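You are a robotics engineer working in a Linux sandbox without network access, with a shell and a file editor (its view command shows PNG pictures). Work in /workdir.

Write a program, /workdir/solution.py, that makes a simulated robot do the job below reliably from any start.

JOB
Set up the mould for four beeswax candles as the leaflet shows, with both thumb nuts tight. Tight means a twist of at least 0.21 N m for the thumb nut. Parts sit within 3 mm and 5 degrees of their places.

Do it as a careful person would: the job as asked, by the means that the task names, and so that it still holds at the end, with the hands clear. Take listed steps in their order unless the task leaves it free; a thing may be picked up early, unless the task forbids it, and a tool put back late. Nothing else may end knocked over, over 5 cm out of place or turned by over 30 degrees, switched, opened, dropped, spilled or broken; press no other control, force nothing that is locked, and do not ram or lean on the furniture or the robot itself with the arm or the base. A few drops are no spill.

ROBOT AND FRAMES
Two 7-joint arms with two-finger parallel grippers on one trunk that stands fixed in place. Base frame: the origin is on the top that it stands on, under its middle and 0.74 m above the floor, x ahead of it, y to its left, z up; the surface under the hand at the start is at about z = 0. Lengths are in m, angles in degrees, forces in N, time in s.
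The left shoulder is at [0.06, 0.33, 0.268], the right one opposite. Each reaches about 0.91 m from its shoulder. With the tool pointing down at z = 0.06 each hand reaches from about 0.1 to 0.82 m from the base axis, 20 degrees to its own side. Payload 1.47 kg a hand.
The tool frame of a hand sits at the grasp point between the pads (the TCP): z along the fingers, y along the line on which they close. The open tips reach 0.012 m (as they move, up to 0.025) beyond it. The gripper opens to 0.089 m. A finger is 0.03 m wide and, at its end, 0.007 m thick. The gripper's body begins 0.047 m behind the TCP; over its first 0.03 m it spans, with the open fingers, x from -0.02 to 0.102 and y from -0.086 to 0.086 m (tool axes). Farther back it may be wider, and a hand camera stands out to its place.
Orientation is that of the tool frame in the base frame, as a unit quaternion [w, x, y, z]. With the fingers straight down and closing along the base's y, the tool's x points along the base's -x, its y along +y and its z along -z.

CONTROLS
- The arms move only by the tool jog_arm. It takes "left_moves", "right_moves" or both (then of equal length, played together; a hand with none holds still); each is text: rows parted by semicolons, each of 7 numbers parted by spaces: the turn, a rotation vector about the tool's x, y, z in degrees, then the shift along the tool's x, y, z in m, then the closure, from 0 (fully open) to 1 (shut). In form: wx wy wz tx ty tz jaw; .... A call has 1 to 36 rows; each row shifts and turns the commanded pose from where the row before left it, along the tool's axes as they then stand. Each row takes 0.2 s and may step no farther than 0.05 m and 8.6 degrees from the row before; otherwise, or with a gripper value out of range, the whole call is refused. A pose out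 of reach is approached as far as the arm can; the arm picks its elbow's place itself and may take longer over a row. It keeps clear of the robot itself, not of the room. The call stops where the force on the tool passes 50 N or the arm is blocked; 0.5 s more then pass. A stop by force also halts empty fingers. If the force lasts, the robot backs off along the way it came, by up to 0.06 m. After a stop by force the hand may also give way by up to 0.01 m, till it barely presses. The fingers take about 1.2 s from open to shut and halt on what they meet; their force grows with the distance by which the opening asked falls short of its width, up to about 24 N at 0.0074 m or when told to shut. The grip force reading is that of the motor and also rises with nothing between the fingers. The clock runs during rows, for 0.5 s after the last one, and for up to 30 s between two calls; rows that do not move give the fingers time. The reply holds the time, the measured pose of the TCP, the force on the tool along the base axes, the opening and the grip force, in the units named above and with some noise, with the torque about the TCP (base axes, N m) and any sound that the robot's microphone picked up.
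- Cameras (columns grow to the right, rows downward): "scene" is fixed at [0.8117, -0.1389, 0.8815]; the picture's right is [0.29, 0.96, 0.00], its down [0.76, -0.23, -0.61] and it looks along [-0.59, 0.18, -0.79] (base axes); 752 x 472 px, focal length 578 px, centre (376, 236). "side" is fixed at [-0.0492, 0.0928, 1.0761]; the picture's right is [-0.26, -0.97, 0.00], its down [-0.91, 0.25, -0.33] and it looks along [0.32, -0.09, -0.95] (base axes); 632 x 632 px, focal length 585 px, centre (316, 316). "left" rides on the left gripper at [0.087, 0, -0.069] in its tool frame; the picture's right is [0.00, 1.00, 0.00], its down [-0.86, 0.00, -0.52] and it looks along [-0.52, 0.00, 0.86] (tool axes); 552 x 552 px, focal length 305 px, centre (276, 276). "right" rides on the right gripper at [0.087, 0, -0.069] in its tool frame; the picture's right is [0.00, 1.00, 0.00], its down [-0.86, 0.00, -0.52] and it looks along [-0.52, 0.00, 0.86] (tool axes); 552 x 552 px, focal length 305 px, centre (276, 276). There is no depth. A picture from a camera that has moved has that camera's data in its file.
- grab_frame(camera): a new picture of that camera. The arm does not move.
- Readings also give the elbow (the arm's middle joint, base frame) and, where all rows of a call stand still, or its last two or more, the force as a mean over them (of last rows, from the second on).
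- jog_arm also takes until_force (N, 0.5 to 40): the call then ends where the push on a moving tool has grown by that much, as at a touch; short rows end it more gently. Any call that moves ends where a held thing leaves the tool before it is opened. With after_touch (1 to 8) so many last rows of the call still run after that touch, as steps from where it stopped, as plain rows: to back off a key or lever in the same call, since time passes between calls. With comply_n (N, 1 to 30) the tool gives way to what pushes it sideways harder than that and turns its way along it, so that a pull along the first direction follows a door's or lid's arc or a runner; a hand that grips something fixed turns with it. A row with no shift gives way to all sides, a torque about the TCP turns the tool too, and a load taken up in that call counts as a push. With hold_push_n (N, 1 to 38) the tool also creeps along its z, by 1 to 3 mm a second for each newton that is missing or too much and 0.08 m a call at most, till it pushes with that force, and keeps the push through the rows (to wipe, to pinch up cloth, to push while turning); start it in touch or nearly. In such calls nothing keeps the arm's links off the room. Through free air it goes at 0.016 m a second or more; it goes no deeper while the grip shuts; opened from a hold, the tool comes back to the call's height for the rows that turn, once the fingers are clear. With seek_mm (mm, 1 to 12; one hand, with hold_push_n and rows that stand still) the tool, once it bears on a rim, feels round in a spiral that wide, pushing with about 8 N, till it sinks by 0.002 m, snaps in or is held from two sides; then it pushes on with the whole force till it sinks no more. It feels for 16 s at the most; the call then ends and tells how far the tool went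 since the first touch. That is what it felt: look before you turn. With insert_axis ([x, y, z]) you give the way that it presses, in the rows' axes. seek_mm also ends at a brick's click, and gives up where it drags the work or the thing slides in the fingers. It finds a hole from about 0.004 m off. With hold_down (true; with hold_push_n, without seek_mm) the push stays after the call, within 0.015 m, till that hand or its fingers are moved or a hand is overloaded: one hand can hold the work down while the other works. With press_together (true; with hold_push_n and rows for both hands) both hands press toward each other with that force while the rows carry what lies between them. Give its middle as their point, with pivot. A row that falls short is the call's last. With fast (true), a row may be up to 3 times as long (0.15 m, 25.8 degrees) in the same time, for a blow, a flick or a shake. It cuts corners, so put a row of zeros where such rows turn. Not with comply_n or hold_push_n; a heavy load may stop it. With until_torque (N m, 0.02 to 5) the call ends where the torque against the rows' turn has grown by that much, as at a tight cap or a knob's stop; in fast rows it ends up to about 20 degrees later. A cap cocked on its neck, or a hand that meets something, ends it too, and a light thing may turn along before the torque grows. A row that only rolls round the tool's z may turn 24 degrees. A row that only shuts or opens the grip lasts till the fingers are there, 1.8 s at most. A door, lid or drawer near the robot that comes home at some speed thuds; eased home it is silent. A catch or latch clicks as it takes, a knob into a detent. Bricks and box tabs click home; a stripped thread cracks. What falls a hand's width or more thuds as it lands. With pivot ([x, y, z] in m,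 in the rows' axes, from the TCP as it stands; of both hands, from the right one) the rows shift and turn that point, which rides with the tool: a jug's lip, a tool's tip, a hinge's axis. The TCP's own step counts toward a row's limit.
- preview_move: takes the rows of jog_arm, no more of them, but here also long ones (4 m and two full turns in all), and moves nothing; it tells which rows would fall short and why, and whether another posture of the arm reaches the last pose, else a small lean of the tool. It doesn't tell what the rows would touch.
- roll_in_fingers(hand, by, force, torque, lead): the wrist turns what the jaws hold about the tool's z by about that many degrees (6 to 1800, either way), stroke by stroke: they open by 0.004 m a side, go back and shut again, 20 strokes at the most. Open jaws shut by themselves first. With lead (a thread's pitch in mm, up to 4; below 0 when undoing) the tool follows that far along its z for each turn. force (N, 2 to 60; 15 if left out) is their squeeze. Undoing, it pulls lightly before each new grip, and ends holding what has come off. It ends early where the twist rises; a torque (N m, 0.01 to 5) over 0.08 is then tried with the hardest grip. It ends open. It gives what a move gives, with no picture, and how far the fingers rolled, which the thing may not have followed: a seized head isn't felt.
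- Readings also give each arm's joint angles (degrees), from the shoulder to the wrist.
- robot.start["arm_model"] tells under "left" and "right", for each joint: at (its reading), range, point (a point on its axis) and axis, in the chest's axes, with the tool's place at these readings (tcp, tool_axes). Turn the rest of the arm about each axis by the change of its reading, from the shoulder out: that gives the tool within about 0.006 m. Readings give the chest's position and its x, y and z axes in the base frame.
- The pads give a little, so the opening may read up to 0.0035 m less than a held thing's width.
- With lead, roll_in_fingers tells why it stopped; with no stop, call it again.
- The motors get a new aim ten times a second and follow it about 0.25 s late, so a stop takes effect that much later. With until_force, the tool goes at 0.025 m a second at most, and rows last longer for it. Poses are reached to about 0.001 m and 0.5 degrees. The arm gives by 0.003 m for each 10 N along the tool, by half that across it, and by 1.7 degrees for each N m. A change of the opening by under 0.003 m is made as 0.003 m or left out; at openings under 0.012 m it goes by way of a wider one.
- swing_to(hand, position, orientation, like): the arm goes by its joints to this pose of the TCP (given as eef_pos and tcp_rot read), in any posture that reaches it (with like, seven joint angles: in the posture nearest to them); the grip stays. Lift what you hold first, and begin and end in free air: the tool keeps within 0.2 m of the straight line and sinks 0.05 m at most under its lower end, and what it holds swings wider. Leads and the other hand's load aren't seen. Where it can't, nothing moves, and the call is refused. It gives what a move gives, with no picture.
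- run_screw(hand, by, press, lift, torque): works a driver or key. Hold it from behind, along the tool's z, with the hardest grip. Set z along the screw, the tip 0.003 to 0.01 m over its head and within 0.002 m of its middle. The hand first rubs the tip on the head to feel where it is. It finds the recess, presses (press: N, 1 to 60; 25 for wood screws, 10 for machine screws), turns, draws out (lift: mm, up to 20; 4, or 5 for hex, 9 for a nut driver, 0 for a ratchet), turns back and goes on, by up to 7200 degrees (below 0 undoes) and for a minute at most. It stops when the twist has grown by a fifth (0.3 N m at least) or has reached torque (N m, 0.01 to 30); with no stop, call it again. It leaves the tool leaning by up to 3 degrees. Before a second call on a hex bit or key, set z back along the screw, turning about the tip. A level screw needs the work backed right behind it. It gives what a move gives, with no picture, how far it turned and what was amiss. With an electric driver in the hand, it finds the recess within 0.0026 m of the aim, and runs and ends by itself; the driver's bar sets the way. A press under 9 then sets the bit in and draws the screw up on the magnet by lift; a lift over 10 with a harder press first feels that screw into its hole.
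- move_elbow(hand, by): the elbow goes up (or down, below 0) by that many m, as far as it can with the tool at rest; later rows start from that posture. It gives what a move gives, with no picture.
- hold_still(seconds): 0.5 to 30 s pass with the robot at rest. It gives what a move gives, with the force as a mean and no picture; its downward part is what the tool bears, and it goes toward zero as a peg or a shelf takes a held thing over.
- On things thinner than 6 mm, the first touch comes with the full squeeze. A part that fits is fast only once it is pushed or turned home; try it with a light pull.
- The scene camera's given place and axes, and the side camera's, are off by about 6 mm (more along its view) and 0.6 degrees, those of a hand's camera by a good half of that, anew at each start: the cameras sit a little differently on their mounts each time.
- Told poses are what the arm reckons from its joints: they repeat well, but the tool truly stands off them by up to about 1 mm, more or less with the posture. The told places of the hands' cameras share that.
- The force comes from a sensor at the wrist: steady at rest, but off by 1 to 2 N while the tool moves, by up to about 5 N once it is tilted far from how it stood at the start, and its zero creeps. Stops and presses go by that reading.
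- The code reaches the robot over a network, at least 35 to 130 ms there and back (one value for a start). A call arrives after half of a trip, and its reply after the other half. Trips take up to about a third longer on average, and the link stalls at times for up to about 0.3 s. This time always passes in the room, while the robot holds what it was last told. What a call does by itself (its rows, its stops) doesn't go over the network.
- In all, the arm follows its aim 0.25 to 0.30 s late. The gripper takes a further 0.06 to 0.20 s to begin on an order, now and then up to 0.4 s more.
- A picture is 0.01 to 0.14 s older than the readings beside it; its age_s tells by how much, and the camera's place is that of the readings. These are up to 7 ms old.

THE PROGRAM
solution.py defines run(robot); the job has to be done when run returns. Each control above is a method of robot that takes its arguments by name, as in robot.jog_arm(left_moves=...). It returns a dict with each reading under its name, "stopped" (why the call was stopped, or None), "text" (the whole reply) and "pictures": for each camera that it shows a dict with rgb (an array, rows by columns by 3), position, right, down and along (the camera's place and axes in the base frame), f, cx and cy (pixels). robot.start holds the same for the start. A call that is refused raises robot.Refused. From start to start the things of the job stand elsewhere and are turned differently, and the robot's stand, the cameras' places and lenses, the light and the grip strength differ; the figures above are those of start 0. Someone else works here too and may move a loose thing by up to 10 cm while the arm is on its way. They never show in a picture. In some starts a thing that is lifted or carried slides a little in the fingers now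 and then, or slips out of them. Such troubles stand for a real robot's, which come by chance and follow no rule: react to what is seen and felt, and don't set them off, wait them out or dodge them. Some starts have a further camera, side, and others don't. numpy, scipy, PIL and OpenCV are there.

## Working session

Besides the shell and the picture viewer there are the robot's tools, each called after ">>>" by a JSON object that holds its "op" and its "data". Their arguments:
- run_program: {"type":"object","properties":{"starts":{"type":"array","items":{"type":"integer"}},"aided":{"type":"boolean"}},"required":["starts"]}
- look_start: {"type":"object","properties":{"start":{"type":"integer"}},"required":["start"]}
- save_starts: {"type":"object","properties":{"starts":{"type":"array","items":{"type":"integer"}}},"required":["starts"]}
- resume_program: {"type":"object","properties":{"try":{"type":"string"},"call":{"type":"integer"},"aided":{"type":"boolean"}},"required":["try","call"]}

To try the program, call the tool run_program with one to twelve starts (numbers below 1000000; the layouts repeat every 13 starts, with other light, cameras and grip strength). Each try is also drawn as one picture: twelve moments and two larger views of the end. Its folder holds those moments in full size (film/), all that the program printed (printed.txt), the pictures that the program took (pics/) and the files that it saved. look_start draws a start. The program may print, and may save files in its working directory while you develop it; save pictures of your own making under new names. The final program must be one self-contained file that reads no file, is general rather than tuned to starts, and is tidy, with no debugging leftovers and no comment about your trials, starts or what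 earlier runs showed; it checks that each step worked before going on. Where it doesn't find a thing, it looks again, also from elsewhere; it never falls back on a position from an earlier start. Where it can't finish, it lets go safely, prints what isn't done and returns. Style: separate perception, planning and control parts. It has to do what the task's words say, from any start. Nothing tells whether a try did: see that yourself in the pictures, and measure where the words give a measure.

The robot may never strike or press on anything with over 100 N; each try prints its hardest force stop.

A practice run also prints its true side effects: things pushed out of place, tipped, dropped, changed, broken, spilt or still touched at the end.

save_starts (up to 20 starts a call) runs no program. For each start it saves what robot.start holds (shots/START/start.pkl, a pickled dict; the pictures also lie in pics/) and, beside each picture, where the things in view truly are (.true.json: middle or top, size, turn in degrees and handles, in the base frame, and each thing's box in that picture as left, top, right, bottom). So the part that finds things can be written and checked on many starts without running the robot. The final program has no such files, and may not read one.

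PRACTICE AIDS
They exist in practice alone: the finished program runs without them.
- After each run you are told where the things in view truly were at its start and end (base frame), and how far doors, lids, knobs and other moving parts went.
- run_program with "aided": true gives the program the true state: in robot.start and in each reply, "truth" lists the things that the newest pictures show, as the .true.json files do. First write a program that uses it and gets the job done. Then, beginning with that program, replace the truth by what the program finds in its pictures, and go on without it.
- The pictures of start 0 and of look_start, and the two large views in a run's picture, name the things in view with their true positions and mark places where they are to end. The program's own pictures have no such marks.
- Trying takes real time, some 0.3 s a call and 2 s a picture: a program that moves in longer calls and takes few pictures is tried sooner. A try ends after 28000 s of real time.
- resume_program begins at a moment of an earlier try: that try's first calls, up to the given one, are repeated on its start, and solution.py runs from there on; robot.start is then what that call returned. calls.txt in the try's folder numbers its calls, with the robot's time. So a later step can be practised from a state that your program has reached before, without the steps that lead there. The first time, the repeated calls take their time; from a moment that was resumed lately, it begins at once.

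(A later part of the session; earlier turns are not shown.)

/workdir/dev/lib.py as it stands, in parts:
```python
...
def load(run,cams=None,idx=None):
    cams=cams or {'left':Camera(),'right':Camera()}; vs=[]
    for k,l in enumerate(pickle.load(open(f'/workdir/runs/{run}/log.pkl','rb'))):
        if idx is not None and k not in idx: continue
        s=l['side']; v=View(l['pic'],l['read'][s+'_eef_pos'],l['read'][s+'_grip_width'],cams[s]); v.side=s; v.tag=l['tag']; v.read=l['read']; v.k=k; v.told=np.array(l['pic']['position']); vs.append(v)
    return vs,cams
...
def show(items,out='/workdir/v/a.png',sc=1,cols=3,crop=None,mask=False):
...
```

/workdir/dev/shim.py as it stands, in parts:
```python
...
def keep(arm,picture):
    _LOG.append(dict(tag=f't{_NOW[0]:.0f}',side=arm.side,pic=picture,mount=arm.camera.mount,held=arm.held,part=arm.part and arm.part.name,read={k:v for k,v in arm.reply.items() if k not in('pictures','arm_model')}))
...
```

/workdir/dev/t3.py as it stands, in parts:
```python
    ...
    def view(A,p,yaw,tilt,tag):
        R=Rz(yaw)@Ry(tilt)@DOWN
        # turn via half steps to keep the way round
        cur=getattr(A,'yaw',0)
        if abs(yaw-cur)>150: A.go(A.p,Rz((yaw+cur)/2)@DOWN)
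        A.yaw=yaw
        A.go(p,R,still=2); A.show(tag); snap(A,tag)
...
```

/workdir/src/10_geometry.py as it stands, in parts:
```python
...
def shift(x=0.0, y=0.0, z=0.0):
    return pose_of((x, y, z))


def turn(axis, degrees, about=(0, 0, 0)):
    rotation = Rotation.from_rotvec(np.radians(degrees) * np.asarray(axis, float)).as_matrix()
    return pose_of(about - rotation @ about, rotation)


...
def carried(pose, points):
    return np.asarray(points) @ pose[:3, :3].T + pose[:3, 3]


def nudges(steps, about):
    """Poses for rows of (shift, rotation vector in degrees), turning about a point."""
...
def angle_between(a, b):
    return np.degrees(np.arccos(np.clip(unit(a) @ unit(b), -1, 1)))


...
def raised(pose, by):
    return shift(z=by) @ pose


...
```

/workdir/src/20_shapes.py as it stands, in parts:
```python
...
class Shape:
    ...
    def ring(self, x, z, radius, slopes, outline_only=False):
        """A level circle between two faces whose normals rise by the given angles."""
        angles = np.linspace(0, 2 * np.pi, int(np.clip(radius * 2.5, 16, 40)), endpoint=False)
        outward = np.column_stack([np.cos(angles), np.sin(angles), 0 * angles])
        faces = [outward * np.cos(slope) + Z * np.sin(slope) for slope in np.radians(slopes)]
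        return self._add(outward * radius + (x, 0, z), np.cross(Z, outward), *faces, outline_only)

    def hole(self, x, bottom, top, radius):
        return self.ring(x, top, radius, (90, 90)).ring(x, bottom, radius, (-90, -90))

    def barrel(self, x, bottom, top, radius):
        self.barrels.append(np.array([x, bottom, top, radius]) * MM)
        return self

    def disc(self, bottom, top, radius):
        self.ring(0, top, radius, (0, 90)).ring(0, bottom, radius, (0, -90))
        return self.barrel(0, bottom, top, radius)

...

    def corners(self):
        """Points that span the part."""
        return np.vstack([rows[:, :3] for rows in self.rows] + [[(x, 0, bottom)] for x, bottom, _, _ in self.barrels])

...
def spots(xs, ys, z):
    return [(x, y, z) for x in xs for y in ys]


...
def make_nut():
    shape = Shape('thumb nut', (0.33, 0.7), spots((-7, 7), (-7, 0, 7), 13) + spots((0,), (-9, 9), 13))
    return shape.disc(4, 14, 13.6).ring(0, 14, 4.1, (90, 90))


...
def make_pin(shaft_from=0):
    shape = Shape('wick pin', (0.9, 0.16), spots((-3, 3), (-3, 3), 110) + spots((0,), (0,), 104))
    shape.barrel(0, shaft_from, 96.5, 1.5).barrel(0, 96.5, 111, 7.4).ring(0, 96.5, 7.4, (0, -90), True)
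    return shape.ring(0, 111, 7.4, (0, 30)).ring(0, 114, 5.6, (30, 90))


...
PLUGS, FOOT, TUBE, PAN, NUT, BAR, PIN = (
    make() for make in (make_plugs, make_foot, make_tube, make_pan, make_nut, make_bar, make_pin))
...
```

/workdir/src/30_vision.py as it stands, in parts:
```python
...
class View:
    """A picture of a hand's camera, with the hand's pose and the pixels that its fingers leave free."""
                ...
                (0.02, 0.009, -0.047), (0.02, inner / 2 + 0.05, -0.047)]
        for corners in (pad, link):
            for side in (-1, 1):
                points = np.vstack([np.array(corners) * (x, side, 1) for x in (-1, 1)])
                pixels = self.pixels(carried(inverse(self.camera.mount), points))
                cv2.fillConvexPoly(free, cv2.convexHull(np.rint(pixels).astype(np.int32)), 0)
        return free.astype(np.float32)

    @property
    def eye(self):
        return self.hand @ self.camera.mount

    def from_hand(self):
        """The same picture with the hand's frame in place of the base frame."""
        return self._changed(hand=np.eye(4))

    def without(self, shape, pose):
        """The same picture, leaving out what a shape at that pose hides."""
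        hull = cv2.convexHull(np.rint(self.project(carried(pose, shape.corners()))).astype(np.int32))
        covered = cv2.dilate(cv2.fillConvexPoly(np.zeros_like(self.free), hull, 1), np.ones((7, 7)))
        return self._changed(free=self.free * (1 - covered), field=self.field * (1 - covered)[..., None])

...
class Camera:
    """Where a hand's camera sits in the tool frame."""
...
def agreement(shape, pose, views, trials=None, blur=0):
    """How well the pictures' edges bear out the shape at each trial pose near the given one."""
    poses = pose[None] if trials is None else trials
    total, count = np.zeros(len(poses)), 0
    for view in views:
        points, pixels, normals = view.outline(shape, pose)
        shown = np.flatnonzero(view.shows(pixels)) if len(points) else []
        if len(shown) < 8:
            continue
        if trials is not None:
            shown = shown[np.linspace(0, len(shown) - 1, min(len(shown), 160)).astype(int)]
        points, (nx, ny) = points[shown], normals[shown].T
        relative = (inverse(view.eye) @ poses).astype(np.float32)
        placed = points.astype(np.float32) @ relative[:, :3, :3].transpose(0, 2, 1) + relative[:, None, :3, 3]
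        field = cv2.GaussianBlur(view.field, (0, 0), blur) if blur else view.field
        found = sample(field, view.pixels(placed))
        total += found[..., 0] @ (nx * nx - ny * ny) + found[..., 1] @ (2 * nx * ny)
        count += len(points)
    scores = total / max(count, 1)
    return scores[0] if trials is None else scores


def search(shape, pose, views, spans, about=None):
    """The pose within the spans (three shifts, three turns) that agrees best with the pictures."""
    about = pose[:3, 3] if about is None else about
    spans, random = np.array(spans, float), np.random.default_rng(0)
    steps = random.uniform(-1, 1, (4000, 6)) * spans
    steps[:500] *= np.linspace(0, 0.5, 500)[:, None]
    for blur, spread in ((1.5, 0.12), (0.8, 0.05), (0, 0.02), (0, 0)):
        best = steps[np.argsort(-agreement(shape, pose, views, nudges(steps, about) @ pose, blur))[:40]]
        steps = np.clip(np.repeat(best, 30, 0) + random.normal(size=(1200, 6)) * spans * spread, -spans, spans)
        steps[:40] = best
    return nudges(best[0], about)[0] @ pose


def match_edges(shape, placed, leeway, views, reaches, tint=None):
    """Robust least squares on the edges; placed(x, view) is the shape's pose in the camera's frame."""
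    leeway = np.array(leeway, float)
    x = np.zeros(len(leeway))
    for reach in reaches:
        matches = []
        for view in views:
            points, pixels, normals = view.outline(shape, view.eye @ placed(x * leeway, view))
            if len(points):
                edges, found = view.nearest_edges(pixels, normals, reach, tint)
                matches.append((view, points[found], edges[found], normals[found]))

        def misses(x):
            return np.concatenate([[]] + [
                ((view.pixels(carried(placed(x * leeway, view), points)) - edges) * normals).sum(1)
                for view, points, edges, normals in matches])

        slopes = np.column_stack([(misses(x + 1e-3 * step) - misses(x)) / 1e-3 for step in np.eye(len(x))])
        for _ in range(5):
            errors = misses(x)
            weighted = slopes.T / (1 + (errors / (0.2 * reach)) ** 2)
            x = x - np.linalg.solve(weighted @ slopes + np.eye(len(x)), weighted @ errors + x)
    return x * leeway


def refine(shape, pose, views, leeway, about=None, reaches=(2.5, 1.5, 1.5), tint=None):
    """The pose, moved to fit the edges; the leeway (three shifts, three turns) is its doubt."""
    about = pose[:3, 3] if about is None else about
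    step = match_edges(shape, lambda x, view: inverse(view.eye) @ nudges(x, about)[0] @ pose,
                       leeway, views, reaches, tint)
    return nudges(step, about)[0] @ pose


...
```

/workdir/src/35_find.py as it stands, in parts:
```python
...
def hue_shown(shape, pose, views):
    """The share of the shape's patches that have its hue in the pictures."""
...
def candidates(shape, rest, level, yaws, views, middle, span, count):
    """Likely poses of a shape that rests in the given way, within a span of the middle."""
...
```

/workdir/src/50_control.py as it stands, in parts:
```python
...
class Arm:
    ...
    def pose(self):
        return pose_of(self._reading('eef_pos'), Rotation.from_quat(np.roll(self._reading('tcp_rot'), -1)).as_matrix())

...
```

View /workdir/v/a.png

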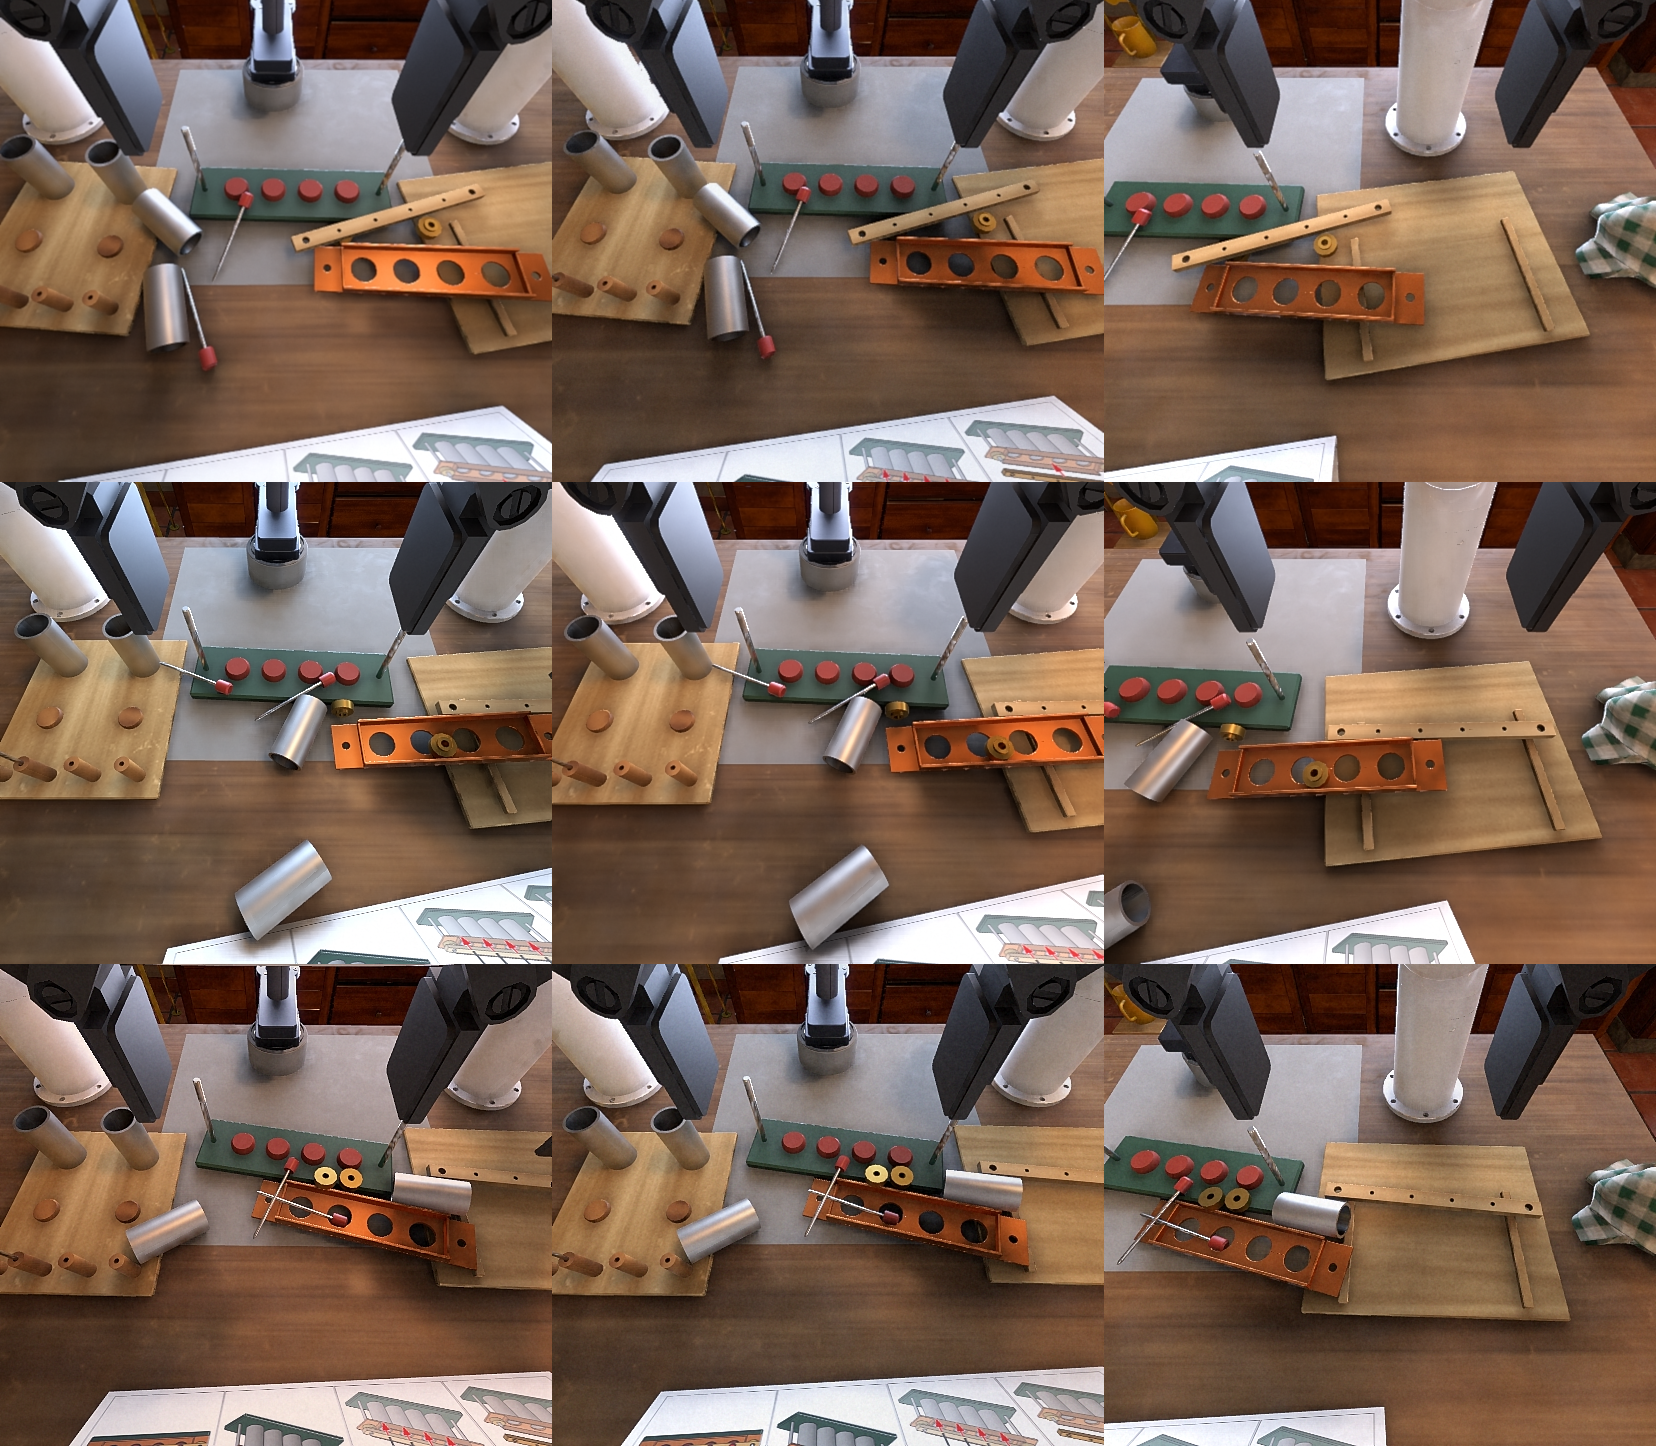

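```bash
cd /workdir; python3 - <<'E'
s=open('src/30_vision.py').read()
a=s.index("def search("); b=s.index("def match_edges")
s=s[:a]+'''def search(shape, pose, views, spans, about=None):
    """The pose within the spans (three shifts, three turns) that agrees best with the pictures."""
    about = pose[:3, 3] if about is None else about
    spans, random = np.array(spans, float), np.random.default_rng(0)
    stages = [(1.5, 0.12), (0.8, 0.05), (0, 0.02), (0, 0)]
    if np.count_nonzero(spans) > 3:
        stages = [(3, 0.3), (2.5, 0.2), (2, 0.15), (1.2, 0.08)] + stages[1:]
    steps = random.uniform(-1, 1, (4000, 6)) * spans
    steps[:500] *= np.linspace(0, 0.5, 500)[:, None]
    middle = pose
    for blur, spread in stages:
        trials = nudges(steps, about) @ pose
        order = np.argsort(-agreement(shape, middle, views, trials, blur))[:40]
        best, middle = steps[order], trials[order[0]]
        steps = np.clip(np.repeat(best, 30, 0) + random.normal(size=(1200, 6)) * spans * spread, -spans, spans)
        steps[:40] = best
    return middle


'''+s[b:]
s=s.replace('''        field = cv2.GaussianBlur(view.field, (0, 0), blur) if blur else view.field
''','''        field = cv2.GaussianBlur(view.field, (0, 0), blur) if blur else view.field
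''')
open('src/30_vision.py','w').write(s)
s=open('src/20_shapes.py').read()
s=s.replace("return shape.disc(4, 14, 13.6).ring(0, 14, 4.1, (90, 90))","return shape.disc(4, 14, 13.4).ring(0, 0, 7, (0, -90)).barrel(0, 0, 4, 7).hole(0, 0, 14, 4.1)")
s=s.replace("spots((-7, 7), (-7, 0, 7), 13) + spots((0,), (-9, 9), 13))","spots((-7, 7), (-7, 0, 7), 9) + spots((0,), (-9, 9), 9))")
s=s.replace("spots((-3, 3), (-3, 3), 110) + spots((0,), (0,), 104))","spots((-3, 3), (-3, 3), 108) + spots((0,), (0,), 102))")
s=s.replace('''    def corners(self):''','''    @property
    def middle(self):
        corners = self.corners()
        return (corners.min(0) + corners.max(0)) / 2

    def corners(self):''')
open('src/20_shapes.py','w').write(s)
E
cat > dev/p6.py <<'E'
exec(open('/workdir/dev/lib.py').read())
import time
def loadm(run,idx):
    L=pickle.load(open(f'/workdir/runs/{run}/log.pkl','rb')); vs=[]
    for k in idx:
        l=L[k]; c=Camera(); c.mount=l['mount']; s=l['side']; v=View(l['pic'],l['read'][s+'_eef_pos'],l['read'][s+'_grip_width'],c); v.k=k; v.tag=s; vs.append(v)
    return vs
if __name__=='__main__':
  lying=lambda h,c,t=90: shift(z=h)@turn(Y,t)@shift(z=-c)
  RS=[(TUBE,lying(.02,.04),.02,np.arange(0,180,6),.04),(PIN,lying(.0074,.105,86.5),.006,np.arange(0,360,3),.105),
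    (NUT,np.eye(4),.014,[0],.009),(NUT,lying(.005,.009,180),.011,[0],.009),(NUT,lying(.013,.009),.013,np.arange(0,360,15),.009),
    (PAN,np.eye(4),.004,np.arange(0,180,1.5),0),(BAR,np.eye(4),.01,np.arange(0,180,1.),0)]
  items=[]
  for s in (0,2,3):
    vs=loadm(f'025_start{s}',[-4,-3]); got=[]
    for part,rest,lev,yaws,c in RS:
        t0=time.time(); out=[]
        for sup in (0,.01,.02):
            for p in candidates(part,raised(rest,sup),lev+sup,yaws,vs,(0.33,0.02),(0.17,0.2),4 if part in(TUBE,PIN,NUT) else 1):
                ab=carried(p,c*Z); 
                p=search(part,p,vs,[.006,.006,.008,10,10,5] if part in (TUBE,PIN,NUT) else [.006,.006,.008,6,6,2],ab); p=refine(part,p,vs,[.002,.002,.002,2,2,2],ab)
                out.append((agreement(part,p,vs),hue_shown(part,p,vs),p))
        out.sort(key=lambda o:-o[0]*min(1,o[1]/.6)); keep=[]
        for o in out:
            if all(np.linalg.norm(carried(o[2],part.middle)-carried(k[2],part.middle))>0.012 for k in keep): keep.append(o)
        print(s,part.name[-4:],f'{time.time()-t0:.0f}s',*[f"{(carried(p,part.middle)*1000).round().astype(int)} t{angle_between(p[:3,2],Z):.0f} a{a:.2f} h{h:.1f} |" for a,h,p in keep[:4]])
        got+=[(part,p) for a,h,p in keep if a>0.7 and h>0.5]
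    items.append((vs[0],got))
  show(items,sc=1)
E
python3 dev/p6.py
```

```text
0 tube 3s [ 367 -113   21] t90 a0.96 h1.0 | [ 270 -126   27] t98 a0.91 h1.0 | [ 364 -106   32] t99 a0.64 h1.0 | [330 120  31] t94 a0.47 h1.0 |
0  pin 8s [283 -49  18] t78 a0.85 h0.9 | [371 -84   7] t87 a0.83 h0.7 | [301 135  25] t96 a0.47 h0.0 | [257  10  10] t91 a0.64 h0.0 |
0  nut 1s [271 193  13] t10 a0.72 h1.0 | [322 105   6] t15 a0.83 h0.0 | [218  94  19] t12 a0.71 h0.0 | [218  46  20] t13 a0.71 h0.0 |
0  nut 2s [271 192  16] t173 a0.79 h1.0 | [ 368 -173    5] t169 a0.36 h0.1 | [322 104   9] t165 a0.67 h0.0 | [327 151  20] t175 a0.64 h0.0 |
0  nut 3s [275 196   5] t93 a0.20 h0.7 | [ 255 -174   15] t92 a0.05 h0.0 | [ 255 -154   34] t103 a0.09 h0.0 | [ 270 -145   16] t90 a0.01 h0.0 |
0  pan 8s [327 176  19] t5 a0.91 h0.9 |
0  bar 11s [259 146  21] t4 a1.13 h1.0 |
2 tube 3s [461   6  19] t90 a1.09 h1.0 | [309  26  19] t90 a0.96 h1.0 | [323 141  13] t80 a0.67 h1.0 | [457   9  31] t91 a0.66 h1.0 |
2  pin 7s [ 229 -108   18] t83 a0.87 h0.7 | [263  23  20] t81 a0.83 h0.8 | [281  18  19] t100 a0.44 h0.4 | [290  56  25] t94 a0.42 h0.0 |
2  nut 1s [323 194  10] t11 a0.56 h0.8 | [328 187  22] t10 a0.55 h0.8 | [274  82   2] t5 a0.39 h0.6 | [321 216  20] t14 a0.64 h0.3 |
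2  nut 1s [326 189  21] t170 a0.67 h0.8 | [274  80  16] t166 a0.40 h0.8 | [325 208  34] t169 a0.52 h0.4 | [318 222  15] t166 a0.49 h0.3 |
2  nut 3s [ 366 -142   24] t80 a0.21 h0.3 | [284 132  19] t100 a0.01 h0.0 | [472  36  27] t90 a0.02 h0.0 | [280  47  21] t77 a0.05 h0.0 |
2  pan 8s [318 196  20] t6 a0.91 h0.9 |
2  bar 11s [ 373 -152   -1] t7 a0.36 h0.9 | [ 408 -170    7] t5 a0.31 h0.9 | [ 398 -159   33] t8 a0.30 h0.9 |
3 tube 3s [ 329 -121   24] t99 a0.98 h1.0 | [279 183  28] t80 a0.71 h1.0 | [314 108  20] t86 a0.45 h1.0 | [316 104  37] t85 a0.35 h1.0 |
3  pin 8s [283   0  24] t90 a0.89 h0.9 | [292  31  13] t93 a0.82 h0.7 | [245 -45  10] t90 a0.56 h0.1 | [288 134  22] t89 a0.50 h0.1 |
3  nut 1s [259  92  21] t8 a1.11 h0.9 | [258  61  23] t1 a1.04 h0.5 | [ 300 -184    4] t4 a0.73 h0.2 | [314 126   7] t14 a0.68 h0.0 |
3  nut 1s [259  92  24] t170 a0.79 h0.9 | [257  60  26] t172 a0.73 h0.5 | [ 301 -181   12] t175 a0.54 h0.2 | [327 172  14] t165 a0.46 h0.0 |
3  nut 2s [255  88  21] t76 a0.34 h0.7 | [246 -90  12] t77 a0.11 h0.0 | [319 -89  29] t104 a0.01 h0.0 | [479 102  29] t97 a-0.02 h0.0 |
3  pan 8s [308 100  15] t4 a0.79 h0.7 |
3  bar 11s [463  17  -3] t6 a0.35 h0.9 | [464 -20   7] t8 a0.26 h0.7 | [455  23  18] t8 a0.24 h0.9 |
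```

View /workdir/v/a.png

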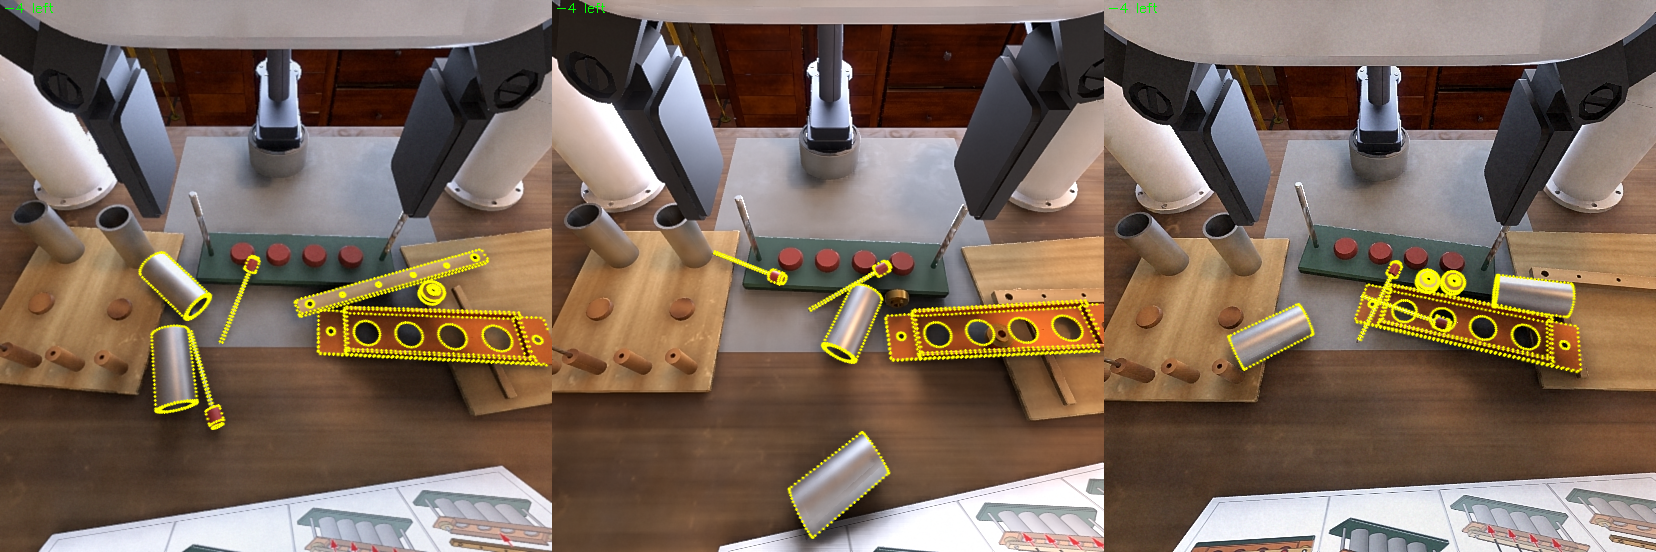

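```bash
cd /workdir; ls; ls src dev runs | head -100; wc -l src/*.py dev/*.py; cat dev/build.sh
```

```text
dev
pics
runs
shots
solution.py
src
start0
v
dev:
base.py
base2.py
base3.py
build.sh
cal.pkl
d1.py
k1.py
k2.py
k3.py
k4.py
k5.py
k6.py
kin.py
last.sh
lib.py
m1.py
m2.py
m3.py
m4.py
m5.py
m6.py
meas.py
mk.sh
model.py
mont.py
nutlib.py
p1.py
p2.py
p3.py
p4.py
p5.py
p6.py
shim.py
t1.py
t10.py
t11.py
t12.py
t13.py
t14.py
t15.py
t16.py
t17.py
t18.py
t19.py
t2.py
t3.py
t4.py
t5.py
t6.py
t7.py
t8.py
t9.py
tagm.py

runs:
002_start0
003_start0
004_start0
005_start0
006_start0
007_start0
008_start0
009_start0
010_start0
011_start0
012_start0
013_start0
014_start0
015_start0
016_start0
017_start0
018_start0
019_start0
020_start0
021_start0
022_start1
022_start10
022_start11
022_start12
022_start2
022_start3
022_start4
022_start5
022_start6
022_start7
022_start8
022_start9
023_start1
024_start2
024_start3
024_start4
025_start0
025_start2
025_start3

src:
10_geometry.py
20_shapes.py
30_vision.py
    95 src/10_geometry.py
   186 src/20_shapes.py
   200 src/30_vision.py
   143 src/35_find.py
   125 src/40_plan.py
   159 src/50_control.py
   306 src/60_job.py
    49 dev/base.py
    63 dev/base2.py
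    91 dev/base3.py
    24 dev/d1.py
    15 dev/k1.py
    21 dev/k2.py
    13 dev/k3.py
    14 dev/k4.py
    12 dev/k5.py
     6 dev/k6.py
    43 dev/kin.py
    40 dev/lib.py
    22 dev/m1.py
     8 dev/m2.py
    24 dev/m3.py
    22 dev/m4.py
    44 dev/m5.py
    25 dev/m6.py
   124 dev/meas.py
     1 dev/model.py
    17 dev/mont.py
    17 dev/nutlib.py
    12 dev/p1.py
    25 dev/p2.py
    20 dev/p3.py
    18 dev/p4.py
    32 dev/p5.py
    29 dev/p6.py
    26 dev/shim.py
    17 dev/t1.py
    30 dev/t10.py
    18 dev/t11.py
    17 dev/t12.py
    20 dev/t13.py
    19 dev/t14.py
    32 dev/t15.py
    18 dev/t16.py
    22 dev/t17.py
    22 dev/t18.py
    14 dev/t19.py
    18 dev/t2.py
    42 dev/t3.py
    21 dev/t4.py
    35 dev/t5.py
    23 dev/t6.py
    21 dev/t7.py
    19 dev/t8.py
    12 dev/t9.py
    11 dev/tagm.py
  2502 total
#!/bin/bash
# build.sh [final | extra files]
cd /workdir
if [ "$1" = final ]; then cat src/*.py | grep -v '#DEV' | sed -e :a -e '/^\n*$/{$d;N;ba' -e '}' > solution.py
else cat src/*.py "$@" dev/shim.py > solution.py; fi
python3 -c "import solution" && echo built $(wc -l < solution.py)
```

```bash
cd /workdir; cat src/0*.py 2>/dev/null; cat src/10_geometry.py src/20_shapes.py
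```

```text
"""Sets up the four-candle mould: tubes, pouring pan, thumb nuts, wick bar and wick pins."""
import cv2
import numpy as np
from scipy.ndimage import gaussian_filter1d, maximum_filter
from scipy.spatial.transform import Rotation

# ======================================================================================
# Geometry. Poses are 4 x 4 matrices, lengths are in m and angles in degrees.
# ======================================================================================
MM = 0.001
X, Y, Z = np.eye(3)


def pose_of(position=(0, 0, 0), rotation=np.eye(3)):
    pose = np.eye(4)
    pose[:3, :3], pose[:3, 3] = rotation, position
    return pose


def shift(x=0.0, y=0.0, z=0.0):
    return pose_of((x, y, z))


def turn(axis, degrees, about=(0, 0, 0)):
    rotation = Rotation.from_rotvec(np.radians(degrees) * np.asarray(axis, float)).as_matrix()
    return pose_of(about - rotation @ about, rotation)


def inverse(pose):
    return pose_of(-pose[:3, :3].T @ pose[:3, 3], pose[:3, :3].T)


def carried(pose, points):
    return np.asarray(points) @ pose[:3, :3].T + pose[:3, 3]


def nudges(steps, about):
    """Poses for rows of (shift, rotation vector in degrees), turning about a point."""
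    steps = np.atleast_2d(steps)
    poses = np.tile(np.eye(4), (len(steps), 1, 1))
    poses[:, :3, :3] = Rotation.from_rotvec(np.radians(steps[:, 3:6])).as_matrix()
    poses[:, :3, 3] = steps[:, :3] + about - poses[:, :3, :3] @ about
    return poses


def unit(vectors):
    return vectors / np.maximum(np.linalg.norm(vectors, axis=-1, keepdims=True), 1e-12)


def wrapped(degrees, period=360):
    return (degrees + period / 2) % period - period / 2


def heading(pose):
    return np.degrees(np.arctan2(pose[1, 0], pose[0, 0]))


def angle_between(a, b):
    return np.degrees(np.arccos(np.clip(unit(a) @ unit(b), -1, 1)))


def rotation_from(a, b):
    """The rotation vector, in a's axes, that turns pose a into pose b."""
    return np.degrees(Rotation.from_matrix(a[:3, :3].T @ b[:3, :3]).as_rotvec())


def distance(a, b):
    return np.linalg.norm(a[:3, 3] - b[:3, 3])


def level_distance(a, b):
    return np.linalg.norm(a[:2, 3] - b[:2, 3])


def raised(pose, by):
    return shift(z=by) @ pose


def at_height(pose, z):
    return raised(pose, z - pose[2, 3])


def hand_down(position, yaw, lean=0.0):
    """A hand pose with the fingers down, leaning away from the hand's camera."""
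    return shift(*position) @ turn(Z, yaw) @ turn(Y, 180 - lean)


def hand_yaw(pose):
    return np.degrees(np.arctan2(-pose[0, 1], pose[1, 1]))


def finger_reach(opening):
    """How far the finger tips reach beyond the TCP."""
    return np.sqrt(0.055 ** 2 - (opening / 2 - 0.009) ** 2) - 0.030


# ======================================================================================
# The parts. Each has its origin under its middle, z up and x along its length.
# ======================================================================================
CELLS = (-0.072, -0.024, 0.024, 0.072)
STUDS = (-0.114, 0.114)
FOOT_TOP, TUBE_TOP, PAN_TOP, END_WALL_TOP, STUD_TOP = 0.016, 0.096, 0.100, 0.108, 0.126
NUT_HEIGHT, NUT_PITCH = 0.014, 0.00125
BOARD_TOP, RAIL_TOP = 0.008, 0.016
PIN_SHAFT = 0.0965


class Shape:
    """A part's edges with the faces that meet in each, and patches that show its hue; all in mm.

    A hue is (log red/green, log green/blue).
    """

    def __init__(self, name, hue=None, patches=((0, 0, 0),)):
        self.name, self.hue, self.patches = name, hue, np.array(patches, float) * MM
        self.rows, self.barrels, self.blocks = [], [], []

    def _add(self, points, tangents, face_a, face_b, outline_only):
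        parts = np.broadcast_arrays(points * MM, tangents, face_a, face_b)
        self.rows.append(np.column_stack([*parts, np.full(len(points), outline_only)]))
        return self

    def line(self, a, b, face_a, face_b, outline_only=False):
        a, b = np.array(a, float), np.array(b, float)
        count = max(2, int(np.linalg.norm(b - a) / 5))
        along = (np.arange(count)[:, None] + 0.5) / count
        return self._add(a + along * (b - a), unit(b - a), face_a, face_b, outline_only)

    def ring(self, x, z, radius, slopes, outline_only=False):
        """A level circle between two faces whose normals rise by the given angles."""
        angles = np.linspace(0, 2 * np.pi, int(np.clip(radius * 2.5, 16, 40)), endpoint=False)
        outward = np.column_stack([np.cos(angles), np.sin(angles), 0 * angles])
        faces = [outward * np.cos(slope) + Z * np.sin(slope) for slope in np.radians(slopes)]
        return self._add(outward * radius + (x, 0, z), np.cross(Z, outward), *faces, outline_only)

    def hole(self, x, bottom, top, radius):
        return self.ring(x, top, radius, (90, 90)).ring(x, bottom, radius, (-90, -90))

    def barrel(self, x, bottom, top, radius):
        self.barrels.append(np.array([x, bottom, top, radius]) * MM)
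        return self

    def disc(self, bottom, top, radius):
        self.ring(0, top, radius, (0, 90)).ring(0, bottom, radius, (0, -90))
        return self.barrel(0, bottom, top, radius)

    def block(self, low, high, outline_only=False):
        corners = np.array([low, high], float)
        self.blocks.append(corners * MM)
        for k in range(3):
            i, j = (k + 1) % 3, (k + 2) % 3
            for side_i, side_j in np.ndindex(2, 2):
                ends = corners.copy()
                ends[:, i], ends[:, j] = corners[side_i, i], corners[side_j, j]
                if ends[1, k] - ends[0, k] > 7:
                    faces = np.eye(3)[[i, j]] * [[2 * side_i - 1], [2 * side_j - 1]]
                    self.line(*ends, *faces, outline_only)
        return self

    def edges(self, eye):
        """Points, tangents and outward directions of the edges seen from the eye."""
        rows = np.vstack(self.rows)
        sight = unit(eye - rows[:, :3])
        facing = [(rows[:, k:k + 3] * sight).sum(1) > 0.03 for k in (6, 9)]
        rows = rows[np.where(rows[:, 12], facing[0] ^ facing[1], facing[0] | facing[1])]
        found = [np.column_stack([rows[:, :6], rows[:, 6:9] + rows[:, 9:12]])]
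        for x, bottom, top, radius in self.barrels:
            away = np.hypot(eye[0] - x, eye[1])
            if away < 1.3 * radius:
                continue
            count = max(2, int((top - bottom) / 0.004))
            heights = bottom + (np.arange(count) + 0.5) / count * (top - bottom)
            for side in (-1, 1):
                angle = np.arctan2(eye[1], eye[0] - x) + side * np.arccos(radius / away)
                outward = np.array([np.cos(angle), np.sin(angle), 0])
                points = x * X + radius * outward + heights[:, None] * Z
                found.append(np.column_stack(np.broadcast_arrays(points, Z, outward)))
        found = np.vstack(found)
        found = found[~self._hidden(found[:, :3], eye)]
        return found[:, :3], found[:, 3:6], found[:, 6:9]

    @property
    def middle(self):
        corners = self.corners()
        return (corners.min(0) + corners.max(0)) / 2

    def corners(self):
        """Points that span the part."""
        return np.vstack([rows[:, :3] for rows in self.rows] + [[(x, 0, bottom)] for x, bottom, _, _ in self.barrels])

    def gap(self, points):
        """How far the nearest of the points stays from the part; below 0 inside it."""
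        beyond = [np.maximum(low - points, points - high) for low, high in self.blocks]
        beyond += [np.column_stack([np.hypot(points[:, 0] - x, points[:, 1]) - radius,
                                    np.maximum(bottom - points[:, 2], points[:, 2] - top)])
                   for x, bottom, top, radius in self.barrels]
        return min((np.linalg.norm(np.maximum(b, 0), axis=1) + np.minimum(b.max(1), 0)).min() for b in beyond)

    def _hidden(self, points, eye):
        rays = unit(eye - points) + 1e-9
        hidden = np.zeros(len(points), bool)
        for low, high in self.blocks:
            near, far = (low + 0.1 * MM - points) / rays, (high - 0.1 * MM - points) / rays
            enters, leaves = np.minimum(near, far).max(1), np.maximum(near, far).min(1)
            hidden |= leaves > np.maximum(enters, 0)
        for x, bottom, top, radius in self.barrels:
            with np.errstate(invalid='ignore'):
                offsets, level = points[:, :2] - (x, 0), (rays[:, :2] ** 2).sum(1)
                middle = -(offsets * rays[:, :2]).sum(1) / level
                half = np.sqrt(middle ** 2 - ((offsets ** 2).sum(1) - (0.97 * radius) ** 2) / level)
                ends = (np.array([[bottom + 0.1 * MM], [top - 0.1 * MM]]) - points[:, 2]) / rays[:, 2]
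                enters = np.maximum(np.maximum(middle - half, ends.min(0)), 0)
                hidden |= np.minimum(middle + half, ends.max(0)) > enters
        return hidden


def spots(xs, ys, z):
    return [(x, y, z) for x in xs for y in ys]


def make_plugs():
    shape = Shape('plugs', (0.8, 0.15), spots(np.array(CELLS) / MM, (-8, 0, 8), 25))
    for x in np.array(CELLS) / MM:
        shape.ring(x, 16, 16.4, (0, -90), True).barrel(x, 16, 21.6, 16.4)
        shape.ring(x, 21.6, 16.4, (0, 37), True).ring(x, 25.1, 13.8, (37, 90), True)
    return shape


def make_foot():
    shape = Shape('mould foot', (-0.19, 0.16), spots(range(-120, 121, 15), (-33, 33), 16))
    return shape.block((-130, -40, 0), (130, 40, 16), True)


def make_tube():
    return Shape('tube').disc(0, 80, 20).hole(0, 0, 80, 16.6)


def make_pan():
    shape = Shape('pouring pan', (0.72, 0.78), spots(range(-120, 121, 15), (-19, 19), 4))
    shape.block((-129, -27, 0), (129, 27, 4))
    for x in CELLS + STUDS:
        shape.hole(x / MM, 0, 4, 15 if x in CELLS else 4.5)
    for side in (-1, 1):
        shape.block((-98, side * 25.75 - 1.25, 4), (98, side * 25.75 + 1.25, 17))
        shape.block((side * 96.75 - 1.25, -24.5, 4), (side * 96.75 + 1.25, 24.5, 12))
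    return shape


def make_nut():
    shape = Shape('thumb nut', (0.33, 0.7), spots((-7, 7), (-7, 0, 7), 9) + spots((0,), (-9, 9), 9))
    return shape.disc(4, 14, 13.4).ring(0, 0, 7, (0, -90)).barrel(0, 0, 4, 7).hole(0, 0, 14, 4.1)


def make_bar():
    shape = Shape('wick bar', (0.22, 0.32), spots(range(-96, 97, 16), (-5, 5), 10))
    shape.block((-129, -9, 0), (129, 9, 10))
    for x in CELLS + STUDS:
        shape.hole(x / MM, 0, 10, 2.5 if x in CELLS else 4.5)
    return shape


def make_pin(shaft_from=0):
    shape = Shape('wick pin', (0.9, 0.16), spots((-3, 3), (-3, 3), 108) + spots((0,), (0,), 102))
    shape.barrel(0, shaft_from, 96.5, 1.5).barrel(0, 96.5, 111, 7.4).ring(0, 96.5, 7.4, (0, -90), True)
    return shape.ring(0, 111, 7.4, (0, 30)).ring(0, 114, 5.6, (30, 90))


def assembly(pieces):
    """One shape from (shape, x, z) triples."""
    whole = Shape('mould')
    for shape, x, z in pieces:
        whole.rows += [rows + np.r_[x, 0, z, [0] * 10] for rows in shape.rows]
        whole.barrels += [barrel + (x, z, z, 0) for barrel in shape.barrels]
        whole.blocks += [block + (x, 0, z) for block in shape.blocks]
    return whole


PLUGS, FOOT, TUBE, PAN, NUT, BAR, PIN = (
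    make() for make in (make_plugs, make_foot, make_tube, make_pan, make_nut, make_bar, make_pin))
PIN_HEAD = make_pin(94)
```

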